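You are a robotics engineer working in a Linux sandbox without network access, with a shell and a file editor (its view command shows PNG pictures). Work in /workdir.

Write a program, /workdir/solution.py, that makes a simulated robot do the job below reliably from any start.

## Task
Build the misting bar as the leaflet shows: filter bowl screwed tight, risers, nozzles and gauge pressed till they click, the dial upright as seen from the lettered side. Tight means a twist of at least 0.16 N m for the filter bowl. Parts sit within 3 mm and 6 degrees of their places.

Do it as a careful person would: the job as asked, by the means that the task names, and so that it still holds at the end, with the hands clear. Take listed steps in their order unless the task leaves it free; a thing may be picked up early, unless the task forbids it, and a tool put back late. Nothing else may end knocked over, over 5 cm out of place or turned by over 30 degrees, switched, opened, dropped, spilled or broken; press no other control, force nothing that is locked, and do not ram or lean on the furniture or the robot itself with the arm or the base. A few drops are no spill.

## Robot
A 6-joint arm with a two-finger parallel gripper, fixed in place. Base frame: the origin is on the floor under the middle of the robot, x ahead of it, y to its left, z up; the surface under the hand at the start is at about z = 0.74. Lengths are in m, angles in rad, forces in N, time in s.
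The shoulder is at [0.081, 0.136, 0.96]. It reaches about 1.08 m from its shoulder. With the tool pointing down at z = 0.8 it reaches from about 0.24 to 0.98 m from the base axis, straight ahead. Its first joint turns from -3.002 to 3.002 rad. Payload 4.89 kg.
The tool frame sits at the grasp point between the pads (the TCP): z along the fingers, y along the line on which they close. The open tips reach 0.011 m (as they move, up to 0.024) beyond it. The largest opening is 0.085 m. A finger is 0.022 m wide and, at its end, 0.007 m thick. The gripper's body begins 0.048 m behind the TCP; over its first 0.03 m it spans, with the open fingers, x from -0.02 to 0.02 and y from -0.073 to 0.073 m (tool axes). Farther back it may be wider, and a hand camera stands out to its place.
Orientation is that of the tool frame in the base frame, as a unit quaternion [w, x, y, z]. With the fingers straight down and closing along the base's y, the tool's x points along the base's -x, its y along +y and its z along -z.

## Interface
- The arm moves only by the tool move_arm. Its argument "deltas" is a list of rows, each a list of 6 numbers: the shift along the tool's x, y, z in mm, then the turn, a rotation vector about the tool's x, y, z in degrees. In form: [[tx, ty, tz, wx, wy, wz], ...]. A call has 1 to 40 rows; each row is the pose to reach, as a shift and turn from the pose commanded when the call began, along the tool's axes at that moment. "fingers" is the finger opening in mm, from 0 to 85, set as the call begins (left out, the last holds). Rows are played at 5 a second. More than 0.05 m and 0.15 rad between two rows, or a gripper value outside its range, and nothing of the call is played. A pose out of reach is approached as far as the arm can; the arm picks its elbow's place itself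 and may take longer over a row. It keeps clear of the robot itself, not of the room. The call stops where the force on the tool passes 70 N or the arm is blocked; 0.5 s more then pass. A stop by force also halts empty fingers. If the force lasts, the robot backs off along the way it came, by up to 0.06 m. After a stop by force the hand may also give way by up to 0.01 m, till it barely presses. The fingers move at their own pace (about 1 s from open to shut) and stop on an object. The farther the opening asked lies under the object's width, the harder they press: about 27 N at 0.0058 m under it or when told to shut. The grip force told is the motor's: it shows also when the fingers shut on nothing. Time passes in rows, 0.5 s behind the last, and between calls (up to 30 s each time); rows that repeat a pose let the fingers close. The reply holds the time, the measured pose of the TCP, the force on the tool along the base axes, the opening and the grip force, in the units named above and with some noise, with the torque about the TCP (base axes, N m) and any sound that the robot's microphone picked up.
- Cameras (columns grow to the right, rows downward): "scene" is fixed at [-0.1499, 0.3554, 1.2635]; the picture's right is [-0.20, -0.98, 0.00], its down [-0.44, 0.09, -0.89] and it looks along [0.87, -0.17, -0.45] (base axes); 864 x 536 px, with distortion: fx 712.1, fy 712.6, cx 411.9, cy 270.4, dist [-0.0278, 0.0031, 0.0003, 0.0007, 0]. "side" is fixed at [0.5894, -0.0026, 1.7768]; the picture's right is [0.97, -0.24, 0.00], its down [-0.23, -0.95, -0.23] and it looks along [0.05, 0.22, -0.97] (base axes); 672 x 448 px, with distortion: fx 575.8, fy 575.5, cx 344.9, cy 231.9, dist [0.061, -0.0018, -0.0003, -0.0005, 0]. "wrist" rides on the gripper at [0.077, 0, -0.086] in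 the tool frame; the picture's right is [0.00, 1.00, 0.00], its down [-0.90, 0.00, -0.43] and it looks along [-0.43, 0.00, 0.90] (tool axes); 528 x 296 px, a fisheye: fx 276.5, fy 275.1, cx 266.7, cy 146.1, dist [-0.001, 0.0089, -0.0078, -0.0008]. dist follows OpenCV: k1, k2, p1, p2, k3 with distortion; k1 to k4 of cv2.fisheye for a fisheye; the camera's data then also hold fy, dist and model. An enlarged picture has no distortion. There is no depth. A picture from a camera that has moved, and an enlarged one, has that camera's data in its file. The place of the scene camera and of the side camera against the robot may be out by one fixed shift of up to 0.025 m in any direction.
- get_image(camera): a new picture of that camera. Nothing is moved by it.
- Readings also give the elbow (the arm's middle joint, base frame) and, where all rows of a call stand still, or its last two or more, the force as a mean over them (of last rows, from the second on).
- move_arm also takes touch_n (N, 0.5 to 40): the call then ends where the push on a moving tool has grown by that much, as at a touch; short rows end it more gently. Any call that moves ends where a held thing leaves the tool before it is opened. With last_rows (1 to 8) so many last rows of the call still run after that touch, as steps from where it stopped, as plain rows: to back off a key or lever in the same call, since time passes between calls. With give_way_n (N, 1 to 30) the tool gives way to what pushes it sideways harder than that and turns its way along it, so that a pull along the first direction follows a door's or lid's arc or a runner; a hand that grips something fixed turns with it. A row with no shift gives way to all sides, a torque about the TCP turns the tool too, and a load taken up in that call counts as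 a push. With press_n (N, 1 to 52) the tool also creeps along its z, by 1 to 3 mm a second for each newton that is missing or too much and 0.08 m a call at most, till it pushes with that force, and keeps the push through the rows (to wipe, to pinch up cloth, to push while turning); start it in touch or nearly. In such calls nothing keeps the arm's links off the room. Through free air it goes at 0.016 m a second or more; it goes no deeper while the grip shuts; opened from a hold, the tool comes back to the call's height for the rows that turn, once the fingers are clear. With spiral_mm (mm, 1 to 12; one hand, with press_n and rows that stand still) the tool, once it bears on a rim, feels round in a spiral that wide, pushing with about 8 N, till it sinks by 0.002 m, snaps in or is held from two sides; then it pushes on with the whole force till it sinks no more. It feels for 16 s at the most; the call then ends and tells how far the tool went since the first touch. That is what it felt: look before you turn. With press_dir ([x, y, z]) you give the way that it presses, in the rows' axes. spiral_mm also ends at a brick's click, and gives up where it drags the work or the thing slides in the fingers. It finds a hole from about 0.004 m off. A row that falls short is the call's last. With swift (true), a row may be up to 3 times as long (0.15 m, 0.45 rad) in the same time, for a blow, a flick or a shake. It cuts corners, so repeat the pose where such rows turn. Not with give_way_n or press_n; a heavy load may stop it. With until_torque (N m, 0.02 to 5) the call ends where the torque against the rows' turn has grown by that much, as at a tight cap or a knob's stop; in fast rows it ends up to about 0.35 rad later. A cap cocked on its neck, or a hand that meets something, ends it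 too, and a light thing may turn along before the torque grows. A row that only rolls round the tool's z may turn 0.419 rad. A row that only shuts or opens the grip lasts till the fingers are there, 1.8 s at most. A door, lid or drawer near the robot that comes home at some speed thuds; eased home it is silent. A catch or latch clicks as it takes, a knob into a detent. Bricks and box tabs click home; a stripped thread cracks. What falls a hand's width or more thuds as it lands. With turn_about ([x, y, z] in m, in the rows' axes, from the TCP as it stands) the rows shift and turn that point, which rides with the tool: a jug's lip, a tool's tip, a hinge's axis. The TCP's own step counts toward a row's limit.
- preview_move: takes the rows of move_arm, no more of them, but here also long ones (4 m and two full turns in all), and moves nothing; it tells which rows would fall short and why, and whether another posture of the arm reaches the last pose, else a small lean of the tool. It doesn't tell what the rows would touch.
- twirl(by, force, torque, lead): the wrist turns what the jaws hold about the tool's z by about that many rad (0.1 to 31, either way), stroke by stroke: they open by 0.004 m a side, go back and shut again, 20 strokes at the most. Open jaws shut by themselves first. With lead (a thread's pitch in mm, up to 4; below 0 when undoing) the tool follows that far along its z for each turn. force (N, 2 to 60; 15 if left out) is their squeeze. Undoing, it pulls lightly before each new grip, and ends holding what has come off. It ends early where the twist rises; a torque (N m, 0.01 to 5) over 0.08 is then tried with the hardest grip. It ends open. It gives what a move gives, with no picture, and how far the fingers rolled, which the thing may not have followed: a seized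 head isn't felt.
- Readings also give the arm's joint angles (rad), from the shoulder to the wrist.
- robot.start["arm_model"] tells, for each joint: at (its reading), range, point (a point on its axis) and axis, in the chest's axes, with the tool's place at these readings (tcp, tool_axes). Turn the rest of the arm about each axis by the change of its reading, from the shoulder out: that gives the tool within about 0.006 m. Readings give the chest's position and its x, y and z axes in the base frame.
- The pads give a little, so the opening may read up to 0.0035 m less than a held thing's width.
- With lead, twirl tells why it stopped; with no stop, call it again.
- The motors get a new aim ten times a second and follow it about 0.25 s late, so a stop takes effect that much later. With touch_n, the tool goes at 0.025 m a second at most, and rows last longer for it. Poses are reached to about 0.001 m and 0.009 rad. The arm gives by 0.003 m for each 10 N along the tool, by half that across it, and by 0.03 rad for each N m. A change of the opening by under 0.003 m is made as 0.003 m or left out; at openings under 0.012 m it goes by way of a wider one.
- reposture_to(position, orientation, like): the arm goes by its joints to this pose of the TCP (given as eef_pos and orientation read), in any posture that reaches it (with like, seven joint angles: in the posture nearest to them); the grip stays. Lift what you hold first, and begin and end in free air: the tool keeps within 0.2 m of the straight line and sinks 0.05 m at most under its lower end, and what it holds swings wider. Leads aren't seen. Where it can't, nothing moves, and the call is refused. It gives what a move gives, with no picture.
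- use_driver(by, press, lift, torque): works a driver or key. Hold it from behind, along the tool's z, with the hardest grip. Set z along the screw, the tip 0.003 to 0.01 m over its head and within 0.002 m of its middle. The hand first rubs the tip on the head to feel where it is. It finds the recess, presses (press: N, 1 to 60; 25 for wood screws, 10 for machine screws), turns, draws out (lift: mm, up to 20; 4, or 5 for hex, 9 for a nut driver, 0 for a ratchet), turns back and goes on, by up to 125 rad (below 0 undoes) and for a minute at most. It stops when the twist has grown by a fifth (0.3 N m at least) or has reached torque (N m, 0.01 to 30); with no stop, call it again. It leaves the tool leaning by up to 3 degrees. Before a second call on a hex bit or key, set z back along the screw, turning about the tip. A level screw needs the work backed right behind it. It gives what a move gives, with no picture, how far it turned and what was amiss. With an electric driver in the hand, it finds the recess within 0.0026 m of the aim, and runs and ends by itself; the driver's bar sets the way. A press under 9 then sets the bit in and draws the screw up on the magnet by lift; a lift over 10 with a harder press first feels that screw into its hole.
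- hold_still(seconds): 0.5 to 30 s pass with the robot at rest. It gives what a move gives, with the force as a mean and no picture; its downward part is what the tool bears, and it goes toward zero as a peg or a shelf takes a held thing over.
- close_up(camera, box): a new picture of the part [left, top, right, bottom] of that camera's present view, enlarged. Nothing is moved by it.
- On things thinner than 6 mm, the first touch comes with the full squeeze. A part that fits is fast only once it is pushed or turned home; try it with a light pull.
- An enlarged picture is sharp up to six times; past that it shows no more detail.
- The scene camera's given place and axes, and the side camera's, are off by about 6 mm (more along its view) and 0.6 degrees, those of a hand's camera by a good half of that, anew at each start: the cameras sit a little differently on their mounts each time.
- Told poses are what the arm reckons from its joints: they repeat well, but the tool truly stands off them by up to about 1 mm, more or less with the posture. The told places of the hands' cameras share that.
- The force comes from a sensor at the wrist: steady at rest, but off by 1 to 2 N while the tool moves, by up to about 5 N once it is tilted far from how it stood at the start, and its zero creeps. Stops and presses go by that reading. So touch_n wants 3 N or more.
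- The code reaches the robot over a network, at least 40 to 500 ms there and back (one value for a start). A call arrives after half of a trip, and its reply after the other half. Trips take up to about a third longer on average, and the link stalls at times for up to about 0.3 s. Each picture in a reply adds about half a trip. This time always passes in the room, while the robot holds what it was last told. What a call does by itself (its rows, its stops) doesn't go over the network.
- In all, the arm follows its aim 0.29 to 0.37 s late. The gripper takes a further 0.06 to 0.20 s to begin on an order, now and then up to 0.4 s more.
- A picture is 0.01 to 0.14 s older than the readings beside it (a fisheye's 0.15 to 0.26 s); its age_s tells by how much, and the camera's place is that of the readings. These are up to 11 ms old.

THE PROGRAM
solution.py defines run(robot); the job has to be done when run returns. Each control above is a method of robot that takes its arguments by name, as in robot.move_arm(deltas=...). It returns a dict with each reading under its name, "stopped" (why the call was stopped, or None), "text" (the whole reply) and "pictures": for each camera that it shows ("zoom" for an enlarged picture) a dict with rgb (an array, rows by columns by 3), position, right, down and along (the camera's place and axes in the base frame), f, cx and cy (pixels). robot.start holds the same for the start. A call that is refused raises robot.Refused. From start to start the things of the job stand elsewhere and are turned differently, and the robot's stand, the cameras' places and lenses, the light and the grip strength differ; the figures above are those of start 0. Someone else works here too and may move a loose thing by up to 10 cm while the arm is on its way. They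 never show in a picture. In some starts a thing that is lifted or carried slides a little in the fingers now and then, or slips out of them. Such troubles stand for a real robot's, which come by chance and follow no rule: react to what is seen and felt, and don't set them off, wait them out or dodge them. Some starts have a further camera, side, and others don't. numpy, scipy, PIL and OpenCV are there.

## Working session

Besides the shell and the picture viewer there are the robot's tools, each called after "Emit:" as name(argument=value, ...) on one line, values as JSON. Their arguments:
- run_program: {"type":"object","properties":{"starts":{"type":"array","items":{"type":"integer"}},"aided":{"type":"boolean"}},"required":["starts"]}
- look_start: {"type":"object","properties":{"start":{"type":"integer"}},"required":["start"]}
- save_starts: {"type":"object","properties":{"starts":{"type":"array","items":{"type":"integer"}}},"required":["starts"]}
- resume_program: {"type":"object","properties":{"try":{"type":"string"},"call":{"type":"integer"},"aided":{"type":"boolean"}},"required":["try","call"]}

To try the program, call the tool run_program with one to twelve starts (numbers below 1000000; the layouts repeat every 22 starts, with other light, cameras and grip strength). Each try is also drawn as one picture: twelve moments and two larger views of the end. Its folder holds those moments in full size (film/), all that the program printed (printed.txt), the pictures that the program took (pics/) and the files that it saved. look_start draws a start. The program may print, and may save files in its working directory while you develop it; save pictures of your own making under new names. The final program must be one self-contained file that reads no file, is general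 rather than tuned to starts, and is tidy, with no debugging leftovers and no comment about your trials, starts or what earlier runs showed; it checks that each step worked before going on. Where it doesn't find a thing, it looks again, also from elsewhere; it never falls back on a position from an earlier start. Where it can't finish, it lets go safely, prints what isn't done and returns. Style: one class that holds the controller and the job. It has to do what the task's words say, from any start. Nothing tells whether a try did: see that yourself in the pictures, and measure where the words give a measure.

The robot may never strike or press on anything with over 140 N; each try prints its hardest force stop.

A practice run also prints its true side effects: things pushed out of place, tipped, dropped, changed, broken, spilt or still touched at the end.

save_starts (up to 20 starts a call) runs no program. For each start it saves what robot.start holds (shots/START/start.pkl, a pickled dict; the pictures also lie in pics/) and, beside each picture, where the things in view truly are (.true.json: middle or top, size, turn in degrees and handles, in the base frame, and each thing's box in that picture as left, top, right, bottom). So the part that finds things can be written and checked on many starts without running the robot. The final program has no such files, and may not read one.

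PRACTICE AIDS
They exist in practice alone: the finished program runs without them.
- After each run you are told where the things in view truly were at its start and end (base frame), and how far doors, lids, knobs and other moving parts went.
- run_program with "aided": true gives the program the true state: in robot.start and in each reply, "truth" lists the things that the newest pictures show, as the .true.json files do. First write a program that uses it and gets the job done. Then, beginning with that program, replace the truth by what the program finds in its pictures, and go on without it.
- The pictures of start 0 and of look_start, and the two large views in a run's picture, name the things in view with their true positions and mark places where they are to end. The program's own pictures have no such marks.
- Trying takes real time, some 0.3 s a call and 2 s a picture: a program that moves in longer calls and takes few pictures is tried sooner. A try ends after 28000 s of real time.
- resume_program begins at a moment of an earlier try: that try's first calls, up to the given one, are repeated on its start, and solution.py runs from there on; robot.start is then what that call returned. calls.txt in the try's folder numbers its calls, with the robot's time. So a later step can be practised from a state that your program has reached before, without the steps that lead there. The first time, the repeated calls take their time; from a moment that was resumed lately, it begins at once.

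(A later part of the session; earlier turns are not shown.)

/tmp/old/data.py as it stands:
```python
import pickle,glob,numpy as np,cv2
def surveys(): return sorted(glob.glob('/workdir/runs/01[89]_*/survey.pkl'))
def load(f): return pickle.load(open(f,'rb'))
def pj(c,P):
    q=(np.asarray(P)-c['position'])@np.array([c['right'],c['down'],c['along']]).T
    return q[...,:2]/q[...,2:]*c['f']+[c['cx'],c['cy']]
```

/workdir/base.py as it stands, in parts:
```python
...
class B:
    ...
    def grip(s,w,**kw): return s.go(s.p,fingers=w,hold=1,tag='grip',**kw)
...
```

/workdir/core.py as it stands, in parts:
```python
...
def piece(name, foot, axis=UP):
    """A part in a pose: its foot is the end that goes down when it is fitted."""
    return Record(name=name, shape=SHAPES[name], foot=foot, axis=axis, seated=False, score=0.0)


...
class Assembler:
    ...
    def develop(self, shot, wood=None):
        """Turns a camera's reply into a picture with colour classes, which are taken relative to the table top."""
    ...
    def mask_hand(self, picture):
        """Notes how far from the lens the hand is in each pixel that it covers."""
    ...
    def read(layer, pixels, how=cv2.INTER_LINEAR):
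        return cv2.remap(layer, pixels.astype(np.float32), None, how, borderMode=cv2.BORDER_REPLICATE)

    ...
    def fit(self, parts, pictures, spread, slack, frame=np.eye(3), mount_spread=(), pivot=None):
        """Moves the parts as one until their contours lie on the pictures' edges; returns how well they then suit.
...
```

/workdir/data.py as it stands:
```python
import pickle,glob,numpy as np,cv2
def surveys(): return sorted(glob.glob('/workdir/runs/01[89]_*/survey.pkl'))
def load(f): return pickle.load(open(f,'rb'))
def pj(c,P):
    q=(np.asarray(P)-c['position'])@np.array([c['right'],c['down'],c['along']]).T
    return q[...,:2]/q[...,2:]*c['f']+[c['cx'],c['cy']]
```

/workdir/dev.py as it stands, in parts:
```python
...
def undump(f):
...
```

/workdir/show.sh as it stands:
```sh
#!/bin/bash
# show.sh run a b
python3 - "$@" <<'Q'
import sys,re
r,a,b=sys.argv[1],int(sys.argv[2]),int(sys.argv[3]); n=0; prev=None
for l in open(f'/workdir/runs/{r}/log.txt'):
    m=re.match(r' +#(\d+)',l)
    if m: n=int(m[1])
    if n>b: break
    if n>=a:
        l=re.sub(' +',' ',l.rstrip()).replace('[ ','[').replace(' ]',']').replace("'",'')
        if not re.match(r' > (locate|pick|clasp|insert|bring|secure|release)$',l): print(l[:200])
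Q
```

```bash
cd /workdir && cat > t_noz.py <<'E'
import re,sys,glob
import numpy as np
for f in sorted(sum((glob.glob(f'runs/{r}_start*/log.txt') for r in sys.argv[1:]),[])):
    L=open(f).read().split('\n'); name=None
    for i,l in enumerate(L):
        if l.startswith('INSTALL'): name=' '.join(l.split()[1:3])
        if name and 'nozzle' in name and "'touch_n': 5.0" in l:
            z=lambda l: float(re.search(r'\} \[([^\]]*)\]',l)[1].split()[2]) if '} [' in l else float(re.search(r'n\d+ +\[([^\]]*)\]',l)[1].split()[2])
            g=[x for x in L[i-6:i] if ' grip ' in x][-1:]
            z0=z(L[i-1]) # at entry+8
            out=[]
            for m in L[i:i+6]:
                if '#' not in m: continue
                if 'press_n' in m or 'touch_n' in m:
                    out.append(f"{re.search(r'{([^}]*)}',m)[1].split(':')[1].strip()[:4]}:{z(m)-z0+28:.1f}{'*' if 'snap' in m or 'click' in m else ''}")
            e=re.search(r'phi (\S+) err\[([^\]]*)\] (\S+)',g[0]) if g else None
            print(f.split('/')[1][0:3],f.split('start')[1][:-8],name[0],*out,e and (e[1],' '.join(e[2].split()),e[3]))
E
python3 t_noz.py 024 025 | tr -d "'(),"
```

```text
024 1 r 5.0:6.6 7.0:6.3 22.0:-0.2* -74.9 -1.5 0.5 -0.8 0d
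024 1 y 5.0:6.4 7.0:6.3 22.0:-0.0* 75.1 -1.5 1.4 -0.6 0d
024 1 b 5.0:7.1 7.0:6.5 22.0:0.1* 60.1 -2.1 0.8 -0.5 0d
024 1 g 5.0:7.2 7.0:7.2 22.0:0.3* -75.2 -1.6 1. -1. 0d
024 10 r 5.0:6.5 7.0:5.3 22.0:-0.2* -30.0 0.9 -0. 0.6 0d
024 10 y 5.0:8.1 7.0:5.7 22.0:-0.5* -75.0 0.9 0.1 0.7 0d
024 10 b 5.0:7.6 7.0:5.6 22.0:0.3* 75.1 0.6 0.1 0.8 1d
024 10 g 5.0:6.9 7.0:5.3 22.0:-0.7* -75.0 1. 0.3 -0.1 1d
024 13 r 5.0:7.7 7.0:6.6 22.0:-1.5* -59.9 -0.7 1. -1.6 0d
024 13 y 5.0:11.3 7.0:9.2 22.0:0.9* 60.2 -0.3 1.3 0.5 2d
024 13 b 5.0:9.4 7.0:8.2 22.0:0.2* 59.9 -1.1 0.1 1. 1d
024 13 g 5.0:11.5 7.0:7.3 22.0:0.9* 75.1 -0.3 0.7 -0.3 0d
024 2 r 5.0:6.6 7.0:3.4 22.0:-1.3* 59.8 0.1 0.7 -2.8 2d
024 2 y 5.0:17.2 7.0:8.8 22.0:-2.0* 74.9 0.2 1.8 -2.7 3d
024 2 b 5.0:6.7 7.0:3.8 22.0:-0.9* -60.1 0.4 1.2 -1.3 1d
024 2 g 5.0:8.5 7.0:5.4 22.0:-1.1* -60.2 0.9 0.2 -1.3 0d
024 20 r 5.0:9.9 7.0:5.5 22.0:-0.9* 60.3 0.8 0.3 -0. 2d
024 20 y 5.0:10.7 7.0:7.7 22.0:0.6* -45.0 0.2 0.5 1.3 0d
024 20 b 5.0:19.0 7.0:7.4 22.0:-0.2* -75.0 1. 0.5 0.6 0d
024 20 g 5.0:5.2 22.0:-1.7* 60.0 1.3 0.1 -0.3 2d
024 21 r 5.0:7.2 7.0:5.4 22.0:-0.3* 59.7 0.3 0.9 -0.6 0d
024 21 y 5.0:9.0 7.0:5.7 22.0:-0.3* -59.9 0.4 0.3 -0.4 1d
024 21 b 5.0:8.2 7.0:6.5 22.0:0.4* -59.9 0.2 0.8 -0.3 0d
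024 21 g 5.0:7.7 7.0:6.5 22.0:0.3* -75.0 -0.1 0.4 -0.2 0d
024 3 r 5.0:9.5 7.0:7.7 22.0:-1.4* 59.6 -0.3 0.2 -1.6 3d
024 3 y 5.0:10.7 7.0:9.0 22.0:-0.2* 59.9 -0.1 0.7 -0.9 0d
024 3 b 5.0:10.7 7.0:9.5 22.0:-0.1* 75.3 0.8 0.1 0.5 1d
024 3 g 5.0:9.0 7.0:8.9 22.0:-1.4* 75.2 0.3 -0.3 -1.4 1d
024 8 r 5.0:7.6 7.0:6.2 22.0:0.0* -60.1 -0.6 0.2 -0.6 0d
024 8 y 5.0:17.9 7.0:8.1 22.0:-1.0* -60.0 -0.7 0. -0.3 0d
024 8 b 5.0:7.4 7.0:5.4 22.0:0.3* -59.7 -0.2 -0.3 0.3 1d
024 8 g 5.0:7.5 7.0:6.1 22.0:-0.2* -60.0 -0.6 -0.4 -0.1 0d
025 202 r 5.0:6.8 7.0:6.7 22.0:-0.3* -60.1 0.3 1.5 -1.2 0d
025 202 y 5.0:7.3 7.0:7.4 22.0:0.4* -75.1 -0.2 0.6 0.3 0d
025 202 b 5.0:9.1 7.0:9.0 22.0:-0.2* -74.9 -0.1 1. -0.1 0d
025 202 g 5.0:19.0 7.0:14.8 7.0:5.2 22.0:-0.3* -75.1 0.7 1.6 -0.9 1d
025 203 r 5.0:11.2 7.0:10.8 22.0:0.4* -60.0 0.3 1.6 -1.3 1d
025 203 y 5.0:16.9 7.0:14.0 7.0:4.4 22.0:-2.0* -74.9 0.4 1. -2.9 1d
025 203 b 5.0:8.6 7.0:8.2 22.0:-1.9* -75.0 0. 0.9 -1.6 0d
025 203 g 5.0:20.5 7.0:17.3 7.0:7.0 22.0:5.8 28.0:1.2* 75.1 0. -0.1 0.3 2d
025 204 r 5.0:7.6 7.0:6.3 22.0:0.0* -60.2 0.2 1.1 -0.8 0d
025 204 y 5.0:7.5 7.0:5.6 22.0:0.1* -75.2 -0.4 1.1 -0.6 1d
025 204 b 5.0:9.8 7.0:6.2 22.0:-0.4* -75.1 -0.4 0.5 -1.2 1d
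025 204 g 5.0:6.8 7.0:5.6 22.0:-0.7* -74.9 0.1 0.8 -1.9 0d
025 207 r 5.0:6.6 7.0:8.4 22.0:0.1* 60.1 -0.4 1.1 -0.4 3d
025 207 y 5.0:6.1 7.0:6.3 22.0:-0.8* 59.8 0.1 1.5 -1.1 0d
025 207 b 5.0:9.8 7.0:9.9 22.0:-0.2* 60.1 -0.7 0.9 -1. 0d
025 207 g 5.0:6.5 7.0:5.3 22.0:-0.6* 59.9 1.1 0.9 -1.2 0d
025 209 r 5.0:12.5 7.0:9.6 22.0:2.1* -75.0 -0.6 1. 1.5 0d
025 209 y 5.0:18.8 7.0:7.7 22.0:-0.3* -75.0 0.3 0.7 0.9 0d
025 209 b 5.0:7.5 7.0:5.9 22.0:-0.3* -75.2 0.2 0.4 0.4 0d
025 209 g 5.0:6.6 7.0:5.2 22.0:-0.7* -75.0 0.8 1.1 0.6 1d
025 210 r 5.0:14.0 7.0:13.7 7.0:8.0 22.0:1.6* -60.0 0.4 0.3 1.2 2d
025 210 y 5.0:18.9 7.0:15.7 7.0:5.2 22.0:-1.2* -75.1 0.7 1.4 -0.8 0d
025 210 b 5.0:19.7 7.0:12.2 22.0:11.6 28.0:9.0 -60.0 0.5 0.6 -0. 0d
025 210 b 5.0:6.4 7.0:5.0 22.0:-0.6* -0.2 -0. -0.3 -1.6 0d
025 210 g 5.0:28.1 7.0:27.9 7.0:27.6 -75.1 0.2 -0.4 7.8 175d
025 210 g 5.0:28.0 7.0:27.9 7.0:27.8 -75.1 -0. -0. 7.5 175d
025 210 g 5.0:18.7 7.0:10.7 22.0:0.0* 60.2 -0.4 1.1 -0.8 3d
025 212 r 5.0:22.3 7.0:16.7 7.0:5.7 22.0:1.2* 59.9 0.2 1.4 0.6 1d
025 212 y 5.0:20.1 7.0:14.6 7.0:5.0 22.0:-1.0* -74.8 1.1 1. -1.4 0d
025 212 b 5.0:22.0 7.0:16.0 7.0:5.0 22.0:-0.3* -75.0 0.9 1.7 0.4 0d
025 212 g 5.0:21.8 7.0:16.5 7.0:3.4 22.0:0.8* 75.3 0.2 2.2 0.8 2d
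025 213 r 5.0:20.8 7.0:20.4 7.0:12.1 22.0:1.5* -60.1 -0.1 1.4 -0.1 3d
025 213 y 5.0:20.5 7.0:20.3 7.0:12.5 22.0:11.5 28.0:9.5 -60.2 0.8 0.9 -0.8 0d
025 213 b 5.0:21.9 7.0:18.7 7.0:8.6 22.0:2.3* 74.7 -1.4 0.9 0.2 3d
025 215 r 5.0:6.7 7.0:6.7 22.0:-0.2* -60.0 1. 0.9 -0.6 0d
025 215 y 5.0:18.5 7.0:18.4 7.0:4.2 22.0:-1.9* -60.0 1. -3.4 -2. 2d
025 215 b 5.0:7.6 7.0:7.1 22.0:0.5* 75.0 -0.2 1.3 -0.3 0d
025 215 g 5.0:6.7 7.0:7.0 22.0:0.3* -75.1 0.7 0.2 -1. 0d
025 216 r 5.0:7.1 7.0:6.1 22.0:-0.4* -59.7 -0.1 1.2 -1.8 0d
025 216 y 5.0:18.4 7.0:9.9 22.0:-0.3* -74.9 -0.3 1.5 -1.8 0d
025 216 b 5.0:7.8 7.0:6.8 22.0:0.2* 75.0 -0.5 1.2 -1.3 0d
025 216 g 5.0:9.5 7.0:8.3 22.0:-0.3* 59.8 0.7 0.5 -1.5 0d
025 217 r 5.0:11.2 7.0:9.8 22.0:1.3* 60.0 0.2 1.4 0.1 2d
025 217 y 5.0:20.5 7.0:20.3 7.0:11.6 22.0:10.9 28.0:10.2 75.1 -0.1 3.4 -2. 4d
025 217 y 5.0:6.7 7.0:5.8 22.0:-0.1* 0.3 -0.2 -0.5 -0.4 1d
025 217 b 5.0:11.7 7.0:9.1 22.0:1.0* 60.3 0.5 0.8 0.5 0d
025 217 g 5.0:10.0 7.0:9.9 22.0:4.1 28.0:-1.3* -75.3 1.4 1.7 -0.9 1d
```

View /workdir/runs/026_start209/ov/0237_grip.jpg

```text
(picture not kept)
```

```bash
cd /workdir && ./show.sh 026_start210 195 230 | cut -c1-170; ./show.sh 026_start209 286 312 | cut -c1-170; ls runs/026_start210/ov | tail -n +30 | head -20 | tr '\n' ' '; python3 -c "
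import cv2,glob,numpy as np
a=sorted(glob.glob('runs/026_start210/ov/02[23]*_study.jpg'))[:2]+sorted(glob.glob('runs/026_start209/ov/0[23][891]*_study.jpg'))[-6:]
a=a[:2]+[x for x in sorted(glob.glob('runs/026_start209/ov/*_study.jpg')) if 286<int(x.split('/')[-1][:4])<312][:4]
print(a)
I=[cv2.resize(cv2.imread(x),(400,400)) for x in a]
cv2.imwrite('pics/m.png',np.vstack([np.hstack(I[:3]),np.hstack(I[3:6])]))"
```

```text
 #195 t438 n3 {fingers: 85.0} [-252.7 -166.1 206.3] F [0. 1.7 -0.6] Tz 0.01 w 85.1
 study green riser foot[-225.6 -129.4 9.9] ax[0. 0. 1.] sc0.94 err[-0.5 -0.4 -1.1] 0d
 plan merit 0.96 phi 0 tilt 0 open 28 0.3s
 #197 t441 n3 {fingers: 28.0} [-225.6 -129.4 181.] F [-0.6 0.5 -0.5] Tz 0.01 w 28.3
 #198 t444 n13 {touch_n: 6.0} [-225.3 -129.2 120.9] F [-0.1 0.9 0.2] Tz 0.02 w 28.0
 #199 t446 n1 {fingers: 0.0} [-225.3 -129.2 120.9] F [0.2 1.4 0.2] Tz 0.01 w 14.0
 #200 t448 n10 {touch_n: 8.0} [-225.4 -129.4 156.] F [-0.6 1. -1.4] Tz 0.0 w 14.0
 #201 t451 n13 [-91.4 -23.9 235.] F [-0.5 0.7 -0.5] Tz 0.0 w 0.0 STOP 8: the held thing left the tool {heard: thud}
 ! bring it slipped out of the fingers
 ! insert it slipped out of the fingers
 > back_off
 #202 t453 n4 {fingers: 85.0} [-64.1 -53.5 229.8] F [-1.4 1.5 -0.3] Tz -0.06 w 85.1
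 #204 t458 n23 {fingers: 85.0} [0.7 -83.7 214.5] F [-0.1 0.6 0.] Tz 0.01 w 85.1
 register 0.38
 #206 t462 n10 {fingers: 85.0} [41.3 -180.8 307.9] F [-0.7 1.2 -0.3] Tz -0.01 w 85.1
 #208 t466 n15 {fingers: 85.0} [-62.9 -51.9 228.7] F [0.2 0.8 -0.1] Tz -0.01 w 85.1
 #210 t471 n19 {fingers: 85.0} [-0.9 -86.8 212.5] F [-0.2 0.9 -0.6] Tz 0.02 w 85.1
 register 0.34
 #212 t474 n10 {fingers: 85.0} [17.4 -126.2 335.8] F [0.3 1. -0.6] Tz 0.02 w 85.1
REMEASURE [0. 0. 0.] -0.0 truth (array([-0.3, 1.5]), 0.0, np.float64(-0.12)) 23
 #214 t477 n6 {fingers: 85.0} [-49. -138. 207.9] F [0. 0.1 0.4] Tz 0.01 w 85.1
 #216 t483 n25 {fingers: 85.0} [-12.6 -13.3 227.1] F [0.2 0.1 -1.5] Tz 0.0 w 85.1
 #218 t487 n14 {fingers: 85.0} [-226.2 53.6 183.5] F [0.2 1.3 -0.7] Tz -0.1 w 85.1
 #220 t490 n7 {fingers: 85.0} [-112.5 12.4 237.] F [-0.8 0.8 -1.1] Tz 0.02 w 85.1
 > take_stock
 plan None 2.2s
 #222 t495 n5 {fingers: 85.0} [-103.7 -35.8 123.4] F [-0.4 0.6 -0.8] Tz 0.03 w 85.1
 #224 t497 n5 {fingers: 85.0} [-142.5 -58.3 143.4] F [-0.3 1.2 -0.9] Tz 0.01 w 85.1
 study green riser foot[-135.6 -90.4 6.9] ax[0.96 0.28 0.] sc0.93 err[0.2 -0.6 -1.1] 90d
 plan merit -0.95 phi 90 tilt 0 open 22 VIA green riser foot[-281.9 101.7 7.] ax[-0.11 -0.99 0.] sc0.00 0.3s
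 #226 t501 n12 {fingers: 85.0} [-110.4 -84. 90.5] F [0. 0.8 0.2] Tz 0.0 w 85.1
 #228 t503 n3 {fingers: 85.0} [-97.4 -127.4 110.3] F [-0.6 1.4 -0.8] Tz 0.0 w 85.1
 study green riser foot[-136.2 -91.1 7.1] ax[0.96 0.28 0.] sc0.90 err[-0.4 -1.4 -0.9] 90d
 plan None 2.4s
 > roll_free
 ! roll_free there is no way to grasp it
 ! pick there is no way to grasp it
 > back_off
 plan None 2.7s
 #230 t510 n4 {fingers: 85.0} [-121.1 -98.3 124.1] F [0. 0.7 0.1] Tz -0.04 w 85.1
 #287 t570 n6 {fingers: 85.0} [-90. -174.1 122.] F [0.1 0.7 -0.6] Tz -0.01 w 85.2
 #289 t572 n3 {fingers: 85.0} [-129.2 -151.8 141.9] F [0.9 0. -0.9] Tz -0.05 w 85.2
 study strainer foot[-124.8 -214.7 2.9] ax[0.96 0.2 0.2] sc0.66 err[1.3 1. 0.8] 86d
 plan None 1.7s
 > roll_free
 #291 t576 n1 {fingers: 0.0} [-129.1 -151.8 141.9] F [0.9 0. -1.2] Tz -0.07 w 0.0
 #292 t579 n8 {fingers: 0.0} [-116.5 -218.9 66.9] F [0.5 0.3 -0.4] Tz -0.03 w 0.0
 #293 t583 n18 {touch_n: 4.0} [-115.9 -219.2 33.] F [0.7 -0.2 0.] Tz 0.01 w 0.0
 #294 t585 n5 {press_n: 5.0} [-119.5 -205.3 26.4] F [0.4 -0.1 -0.1] Tz -0.04 w 0.0
 #295 t587 n7 [-119.4 -205.1 56.2] F [0.2 0.7 -1.2] Tz 0.0 w 0.0
 plan merit -0.41 phi -75 tilt 15 open 20 VIA strainer foot[-47.4 -191.3 6.] ax[0.95 -0.31 0.] sc0.00 2.6s
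 #296 t591 n3 {fingers: 85.0} [-114.7 -199.7 88.6] F [0.4 -0.3 -1.2] Tz -0.03 w 72.4
 #298 t592 n3 {fingers: 85.0} [-121.3 -156.9 108.9] F [0.2 -0.2 -0.9] Tz -0.02 w 85.2
 study strainer foot[-126.3 -207.8 2.9] ax[0.96 0.2 0.2] sc0.66 err[55.8 -34.1 -0.2] 142d
 ! pick it is not where it was
 > back_off
 #300 t595 n8 {fingers: 85.0} [-73. -320. 207.6] F [-0.9 0.1 -0.7] Tz -0.06 w 85.2
 #302 t599 n12 {fingers: 85.0} [42.2 -195.4 182.4] F [-0.4 0.8 -0.8] Tz 0.05 w 85.2
 #304 t602 n9 {fingers: 85.0} [-166.8 -152.1 229.] F [1. -0.5 -0.6] Tz -0.02 w 85.2
 #306 t604 n5 {fingers: 85.0} [-72.9 -205.4 236.8] F [0.3 0.6 -0.8] Tz 0.0 w 85.2
 > take_stock
 plan None 1.9s
 #308 t608 n4 {fingers: 85.0} [-124.2 -171.3 122.8] F [0.2 0.1 0.2] Tz 0.0 w 85.2
 #310 t610 n3 {fingers: 85.0} [-123.7 -126.4 142.5] F [0.3 -0.2 -0.9] Tz -0.03 w 85.2
 study strainer foot[-160.4 -179.1 6.1] ax[-0.72 0.7 0.] sc0.72 err[1.6 0.6 0.5] 92d
 plan None 2.0s
 > roll_free
 ! roll_free there is no way to grasp it
 ! pick there is no way to grasp it
 > back_off
 plan None 2.0s
 #312 t616 n3 {fingers: 85.0} [-122.9 -170.6 122.7] F [-0.3 0.5 -0.3] Tz 0.0 w 85.2
0159_study.pkl 0165_grip.jpg 0165_grip.pkl 0176_study.jpg 0178_study.jpg 0178_study.pkl 0184_grip.jpg 0184_grip.pkl 0194_study.jpg 0196_study.jpg 0196_study.pkl 0223_study.jpg 0225_study.jpg 0225_study.pkl 0227_study.jpg 0229_study.jpg 0229_study.pkl 0231_study.jpg 0233_study.jpg 0233_study.pkl ['runs/026_start210/ov/0223_study.jpg', 'runs/026_start210/ov/0225_study.jpg', 'runs/026_start209/ov/0288_study.jpg', 'runs/026_start209/ov/0290_study.jpg', 'runs/026_start209/ov/0297_study.jpg', 'runs/026_start209/ov/0299_study.jpg']
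```

View /workdir/pics/m.png

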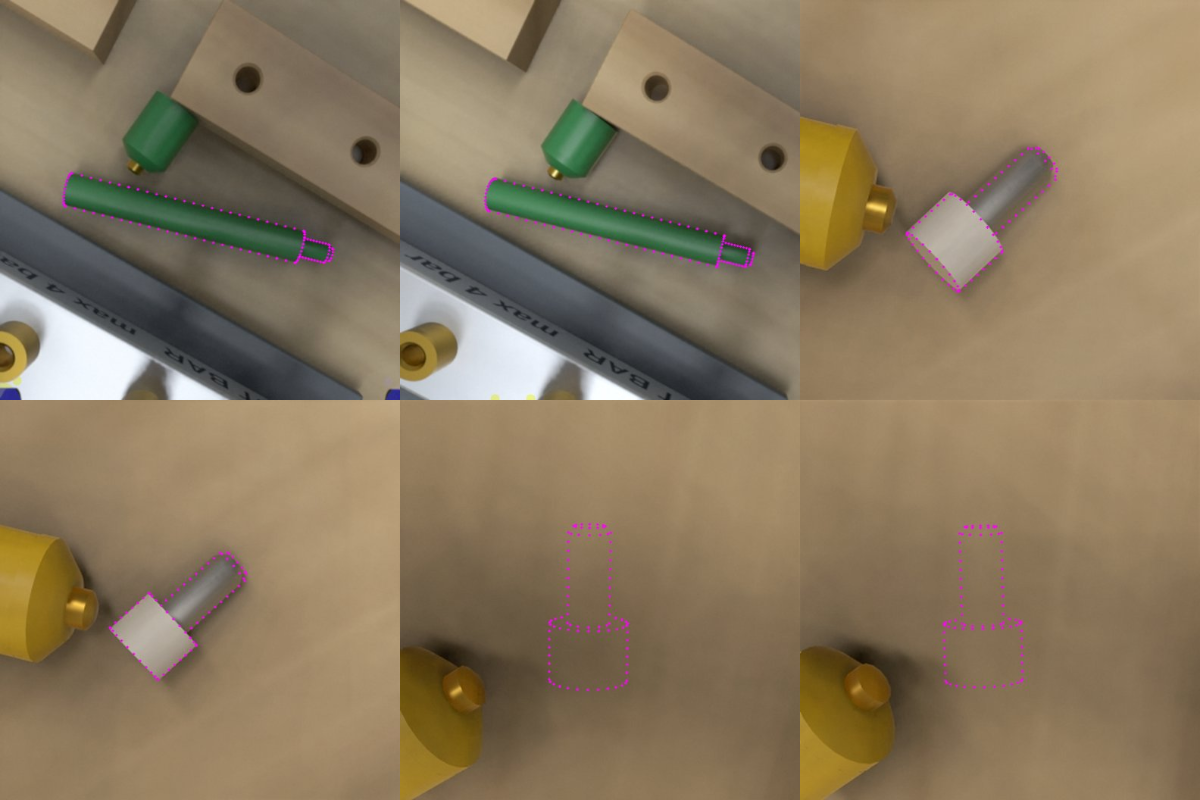

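```bash
cd /workdir && python3 t_noz.py 026 | tr -d "'()," | awk '{printf "%s %s %s %s | ", $2,$3,$4,$5} END{print ""}'; grep -h "register" runs/026_*/log.txt | awk '{printf "%s ",$2}'; echo; for r in runs/02[0-6]_start*/; do ./sm.sh $(basename $r) | grep -o "<slid[^>]*>\|<off[^>]*>\|slipped" | sed "s/^/$(basename $r) /" ; done | grep -v "026_start209\|026_start301" | cut -c1-150; cat t_grip.py
```

```text
205 r 5.0:7.5 7.0:9.0 | 205 y 5.0:18.8 7.0:14.4 | 205 b 5.0:7.7 7.0:8.1 | 205 g 5.0:10.4 7.0:10.1 | 213 r 5.0:11.4 7.0:7.8 | 213 y 5.0:20.5 7.0:17.4 | 213 b 5.0:10.3 7.0:10.1 | 213 b 5.0:10.5 7.0:8.2 | 213 g 5.0:18.4 7.0:14.9 | 301 r 5.0:7.8 7.0:4.9 | 301 y 5.0:10.8 7.0:6.1 | 301 b 5.0:8.4 7.0:6.1 | 301 g 5.0:7.1 7.0:4.6 | 302 r 5.0:8.8 7.0:7.4 | 302 y 5.0:11.1 7.0:8.9 | 302 y 5.0:6.7 7.0:5.6 | 302 b 5.0:8.9 7.0:7.5 | 302 g 5.0:11.0 7.0:8.2 | 303 r 5.0:6.5 7.0:5.3 | 303 y 5.0:10.2 7.0:8.6 | 303 b 5.0:9.9 7.0:8.2 | 303 g 5.0:18.7 7.0:11.5 | 303 g 5.0:7.7 7.0:8.0 | 304 r 5.0:11.9 7.0:12.0 | 304 r 5.0:10.1 7.0:8.3 | 304 r 5.0:9.1 7.0:7.9 | 304 y 5.0:13.7 7.0:13.5 | 304 b 5.0:11.5 7.0:11.2 | 304 b 5.0:10.1 7.0:8.3 | 304 g 5.0:10.9 7.0:10.7 | 304 g 5.0:7.0 7.0:6.5 | 
0.67 0.6 0.5 0.54 0.59 0.61 0.56 0.59 0.54 0.54 0.38 0.34 0.61 0.57 0.51 0.36 0.2 0.69 0.6 0.55 0.41 0.56 0.54 0.53 0.42 0.62 0.56 0.57 0.4 0.38 0.7 0.63 0.61 0.54 0.48 0.54 0.55 
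021_start7 slipped
022_start1 <slid#184 was err[-1.2 1.4 7. ] 2d moved [1.1 0. 6.8] phi -15.1 err[-1.3 1.3 0.1] 2d >
022_start1 <slid#230 was err[-1.8 0.1 5.6] 0d moved [-1. 0. 6.6] phi 0.1 err[-0.6 0.4 -1. ] 1d >
022_start1 <off#392 -1.8 -1.6  6.4>
022_start1 <off#399 -1.6 -1.4  6.3>
022_start1 slipped
022_start16 <off#71 0.  0.6 3.2>
024_start21 <off#137 -0.2  0.2  4.7>
025_start205 <off#126 7.9 4.3 8.4>
025_start205 slipped
025_start210 <off#374  0.2 -0.4  7.8>
025_start210 <off#381 -0.  -0.   7.5>
025_start210 <off#388  5.8 -6.3  0.2>
025_start213 <off#248 -1.4 -2.1 -3.2>
025_start213 <slid#264 was err[-1.4 -1. -1.2] 2d moved [ 2.2 0. -0.6] phi -0.2 err[ 0.1 -0.7 -0.7] 5d >
025_start215 <off#341  1.  -3.4 -2. >
025_start217 <off#58  0.4  0.5 14.7>
025_start217 <off#328 -0.1  3.4 -2. >
026_start210 slipped
026_start213 <off#115 -1.6 -1.7 -4.7>
026_start213 <off#193 -0.4 -1.4 -3.2>
026_start213 <slid#363 was err[-0.6 0.9 -0.2] 3d moved [ 3.1 0. -0.1] phi -75.0 err[ 0.7 -0.7 -3.2] 2d >
from dev import *
import glob,sys,pickle,os
from multiprocessing import Pool
files=[f for f in sorted(glob.glob('runs/02[0-9]*/ov/*grip.pkl'))]
def one(f):
    A,P,p,b,t=undump(f)
    if t is None or np.linalg.norm(middle(t)-middle(b))>0.0028 or 'start22/ov/0291' in f: return []
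    P=P[0]; A.photo=lambda *a:P; rng=np.random.default_rng(int(f[-13:-9])); out=[]; part=A.held; part.shape=b.shape
    for k in range(3):
        piv=b.foot+b.shape.grips[0]*b.axis; d=A.R@(rng.uniform(-1,1,3)*[1,0,1])*[0,0.004,0.008][k]; S=turn(A.R[:,1]*rng.uniform(-1,1)*[0,0.12,0.25][k])
        part.foot,part.axis=piv+d+S@(b.foot-piv),S@b.axis; A.grip.foot,A.grip.axis=(part.foot-A.p)@A.R,part.axis@A.R
        lat=lambda: np.linalg.norm(np.cross(part.foot-b.foot,b.axis))*1e3
        e0=lat(); t0=time.time(); A.check_grip()
        out.append((f[9:-9].replace('/ov/',':'),b.name,k,e0,lat(),(part.foot-b.foot)@b.axis*1e3,np.degrees(np.arccos(min(part.axis@b.axis,1))),P.still.score,P.best.score,time.time()-t0,np.degrees(np.arctan2(*((b.axis@A.R)[[0,2]]*[1,-1])))))
    return out
with Pool(2) as pool: R=sum(pool.map(one,files),[])
for k in range(3):
    r=[x for x in R if x[2]==k]; bad=[x for x in r if x[4]>(2.0 if k else 0.1) or x[6]>6]
    print('k',k,len(r),'bad',len(bad),'t',round(np.mean([x[9] for x in r]),2),'still',np.round(np.percentile([x[7] for x in r],[0,10,50,90]),2),'best',np.round(np.percentile([x[8] for x in r],[0,10,50,90]),2))
    print('   ',*[f"{x[0][5:]} {x[1].split()[-1][:4]}@{x[10]:.0f} {x[3]:.0f}>{x[4]:.1f},{x[5]:.0f},{x[6]:.0f}d {x[7]:.2f}/{x[8]:.2f};" for x in bad[:14]])Traceback (most recent call last):
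  File "<stdin>", line 14, in <module>
ValueError: substring not found
Traceback (most recent call last):
  File "<stdin>", line 14, in <module>
ValueError: substring not found
Traceback (most recent call last):
  File "<stdin>", line 14, in <module>
ValueError: substring not found
Traceback (most recent call last):
  File "<stdin>", line 2, in <module>
FileNotFoundError: [Errno 2] No such file or directory: '/workdir/runs/023_start3/log.txt'
```

```bash
cd /workdir && sed -n '/def undump/,/^def /p' dev.py | head -30; cat > t_seat.py <<'E'
from dev import *
import glob,sys,re
from multiprocessing import Pool
np.set_printoptions(suppress=True,linewidth=200)
def cases():
    for f in sorted(glob.glob('runs/02[4-6]_start*/log.txt')):
        L=open(f).read().split('\n'); name=None
        for i,l in enumerate(L):
            if l.startswith('INSTALL'): name=' '.join(l.split()[1:3])
            if name and 'nozzle' in name and "'touch_n': 5.0" in l:
                P=lambda l: np.array(re.search(r'\[([^\]]*)\] F',l)[1].split(),float); F=lambda l: np.array(re.search(r' F \[([^\]]*)\]',l)[1].split(),float)
                n=int(re.search(r'#(\d+)',L[i-1])[1])-1
                rows=[m for m in L[i:i+5] if 'press_n' in m]
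                yield f[:-7]+f'ov/{n:04d}_grip.pkl',P(L[i-1]),P(l),P(rows[-1]) if rows else P(l),F(rows[-1] if rows else l)-F(L[i-1]),bool(rows) and 'snap' in rows[-1]
def one(c):
    f,p0,p1,p2,F,snap=c
    try: A,P,p,b,t=undump(f)
    except FileNotFoundError: return None
    if not hasattr(A,'bar'): A.bar=Record(origin=A.origin,axes=A.axes)
    P=P[0]; held=A.held
    under=[q for q in A.parts if q.seated and np.linalg.norm((q.foot-held.foot)[:2])<0.01]
    cp=[piece(q.name,q.foot,q.axis) for q in under]
    A.parts=[q for q in A.parts if not any(q is u for u in under)]
    A.fittings=[]
    P=A.develop(dict(rgb=P.rgb,position=P.position,right=P.axes[0],down=P.axes[1],along=P.axes[2],f=P.f,cx=P.centre[0],cy=P.centre[1]),A.wood); A.mask_hand(P)
    sc=A.fit(cp,[P],[0.002,0.002,0.0002,0.001,0.001,0.001],0.003)
    d=(cp[0].foot-under[0].foot)@A.axes*1e3 if cp else np.zeros(3)
    return f[5:-9].replace('_start',' ').replace('/ov/',' '),round(sc,2),np.round(d[:2],1),round(p1[2]-p0[2]+28,1),np.round((p2-p0)[:2]+0.15*(F@A.axes)[:2],1),snap,round(np.degrees(np.arctan2(A.grip.axis[0],-A.grip.axis[2])))
with Pool(2) as pool: R=[r for r in pool.map(one,list(cases())) if r]
for r in sorted(R,key=lambda r:r[3])[::3]: print(*r)
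E
export OMP_NUM_THREADS=1; python3 t_seat.py
```

```text
def undump(f):
    import pickle
    d=pickle.load(open(f,'rb')); A=mk(); A.__dict__.update(d['state']); pics=[]
    for p in A.parts+A.fittings+[d['part'],d['before']]: p.shape=SHAPES[p.name]
    keep=A.p,A.R,A.width
    for P in d['pics']:
        Q=A.develop(dict(rgb=P.rgb,position=P.position,right=P.axes[0],down=P.axes[1],along=P.axes[2],f=P.f,cx=P.centre[0],cy=P.centre[1]),A.wood)
        Q.hand=getattr(P,'hand',keep); A.p,A.R,A.width=Q.hand; A.mask_hand(Q); Q.rgb=P.rgb; pics.append(Q)
    A.p,A.R,A.width=keep
    T=[q for q in map(truth_part,d['truth']) if q and q.name==d['part'].name]
    tr=min(T,key=lambda q:np.linalg.norm(middle(q)-middle(d['before'])),default=None)
    return A,pics,d['part'],d['before'],tr
024 20 0405 0.76 [0.3 0.3] 5.2 [-0.2 -1. ] True 60
025 210 0356 0.51 [0.5 1.1] 6.4 [ 0.1 -0.3] True 0
026 303 0322 0.0 [0. 0.] 6.5 [0.3 0.2] False -60
025 207 0305 0.71 [-0.3  0.5] 6.6 [-0.4  0.3] True 60
025 215 0322 0.0 [0. 0.] 6.7 [ 0.3 -0.7] True -60
026 302 0547 0.52 [-1.3  2.4] 6.7 [ 0.7 -0.1] True 0
024 10 0410 0.0 [0. 0.] 6.9 [0.2 0.3] True -75
025 216 0316 0.0 [0. 0.] 7.1 [-0.2 -0.4] True -60
024 21 0291 0.77 [-0.4 -0.1] 7.2 [0.1 0.3] True 60
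024 8 0377 0.0 [0. 0.] 7.5 [-0.3  0.4] True -60
026 205 0298 0.74 [0.2 0.2] 7.5 [0.8 0.8] False 60
025 204 0272 0.0 [0. 0.] 7.6 [-0.5  0.2] True -60
024 21 0348 0.0 [0. 0.] 7.7 [-0.5 -0.6] True -75
025 216 0367 0.44 [-0.3  1.5] 7.8 [-0.1 -0.5] True 75
024 21 0329 0.0 [0. 0.] 8.2 [ 0.5 -0.1] True -60
025 203 0358 0.0 [0. 0.] 8.6 [-0.1  0.6] True -75
024 21 0310 0.0 [0. 0.] 9.0 [ 0.5 -0.6] True -60
026 304 0372 0.56 [0.7 0. ] 9.1 [-0.5 -0.6] False 0
025 216 0399 0.68 [1.2 0.3] 9.5 [ 1.1 -0.9] True 60
024 20 0316 0.62 [-0.4 -0.1] 9.9 [-1.1 -0.3] True 60
026 304 0348 0.57 [0.1 1.5] 10.1 [-1.   0.4] False 0
026 213 0364 0.0 [0. 0.] 10.3 [-0.  -0.3] False -71
024 20 0335 0.0 [0. 0.] 10.7 [-0.5 -1.8] True -45
026 301 0345 0.0 [0. 0.] 10.8 [ 0.8 -0.7] False -60
026 302 0519 0.0 [0. 0.] 11.1 [0.2 0.9] False -75
024 13 0329 0.4 [ 0.2 -0.7] 11.3 [0.3 0.5] True 60
026 304 0442 0.45 [ 0.6 -0.1] 11.5 [-0.1  0.5] False 75
025 209 0295 0.0 [0. 0.] 12.5 [-1.1  0.9] True -75
025 203 0338 0.0 [0. 0.] 16.9 [2.6 1.1] True -75
025 216 0335 0.0 [0. 0.] 18.4 [0.1 0.6] True -75
025 210 0406 0.61 [ 0.4 -0.2] 18.7 [0.3 1.6] True 60
026 205 0327 0.48 [-0.1  0.9] 18.8 [ 1.  -0.6] True 60
025 202 0350 0.0 [0. 0.] 19.0 [0.8 0.2] True -75
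025 203 0390 0.51 [0.1 1.6] 20.5 [ 0.9 -0.8] False 75
026 213 0322 0.0 [0. 0.] 20.5 [0.5 2.7] False -60
025 213 0372 0.5 [-0.1  1.5] 21.9 [-0.1  2.7] True 75
025 210 0382 0.0 [0. 0.] 28.0 [-0.4 -1.7] False -75
```

```bash
cd /workdir && ls runs/026_start210/pics | sed -n '60,75p' | tr '\n' ' '; ls runs/026_start210/*.pkl; sed -n '1,25p' dev.py | cut -c1-220; cat ed.py
```

```text
073_zoom.png 080_zoom.json 080_zoom.png 082_zoom.json 082_zoom.png 090_zoom.json 090_zoom.png 140_zoom.json 140_zoom.png 143_zoom.json 143_zoom.png 145_zoom.json 145_zoom.png 147_zoom.json 147_zoom.png 154_zoom.json runs/026_start210/ck_111.pkl
runs/026_start210/ck_137.pkl
runs/026_start210/ck_155.pkl
runs/026_start210/ck_174.pkl
runs/026_start210/ck_192.pkl
runs/026_start210/ck_275.pkl
runs/026_start210/ck_329.pkl
runs/026_start210/ck_33.pkl
runs/026_start210/ck_49.pkl
from core import *
import data, json, time, copy
from mont import mont
def mk(start=None):
    import pickle
    start=start or pickle.load(open('/workdir/shots/3/start.pkl','rb'))
    return Assembler(Record(start=start))
def part(name,foot,axis=UP,fixed=False): return Record(name=name,shape=SHAPES[name],foot=np.array(foot,float),axis=np.array(axis,float),fixed=fixed)
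def pic(A,c,wood=None):
    P=A.develop(c,wood); P.rgb=c['rgb']
    if 'w' in c: A.width,A.p,A.R=c['w'],c['p'],c['R']; A.mask_hand(P)
    return P
def loadpng(path):
    c=json.load(open(path[:-4]+'.json')); c['rgb']=cv2.imread(path)[...,::-1].copy(); return c
def overlay(A,P,parts,scale=1,crop=None):
    im=cv2.resize((255*(P.rgb[...,::-1]/255.)**0.8).astype(np.uint8),None,fx=scale,fy=scale,interpolation=cv2.INTER_CUBIC)
    im[cv2.resize(np.isfinite(P.near).astype(np.uint8),im.shape[1::-1])>0,0]=140
    for p in parts:
        k=A.sketch([p],P)
        for u in (k.pixels if k else []): cv2.circle(im,tuple(np.rint(((u+0.5)*scale-0.5)*16).astype(int).tolist()),18,(255,0,255),-1,cv2.LINE_AA,4)
    if crop:
        p=parts[0]; u=(A.project(P,p.foot+p.axis*p.shape.length/2)[0]*scale)
        im=cv2.getRectSubPix(im,(crop,crop),(float(u[0]),float(u[1])))
    return im
def truth_part(t):
class Ed:
    def __init__(s,f='/workdir/core.py'): s.f=f; s.s=open(f).read()
    def rep(s,old,new,n=1):
        assert s.s.count(old)==n,(s.s.count(old),old)
        s.s=s.s.replace(old,new)
    def block(s,start,end,new):
        a=s.s.index(start); b=s.s.index(end,a) if end else len(s.s); s.s=s.s[:a]+new+s.s[b:]
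    def save(s): open(s.f,'w').write(s.s)
```

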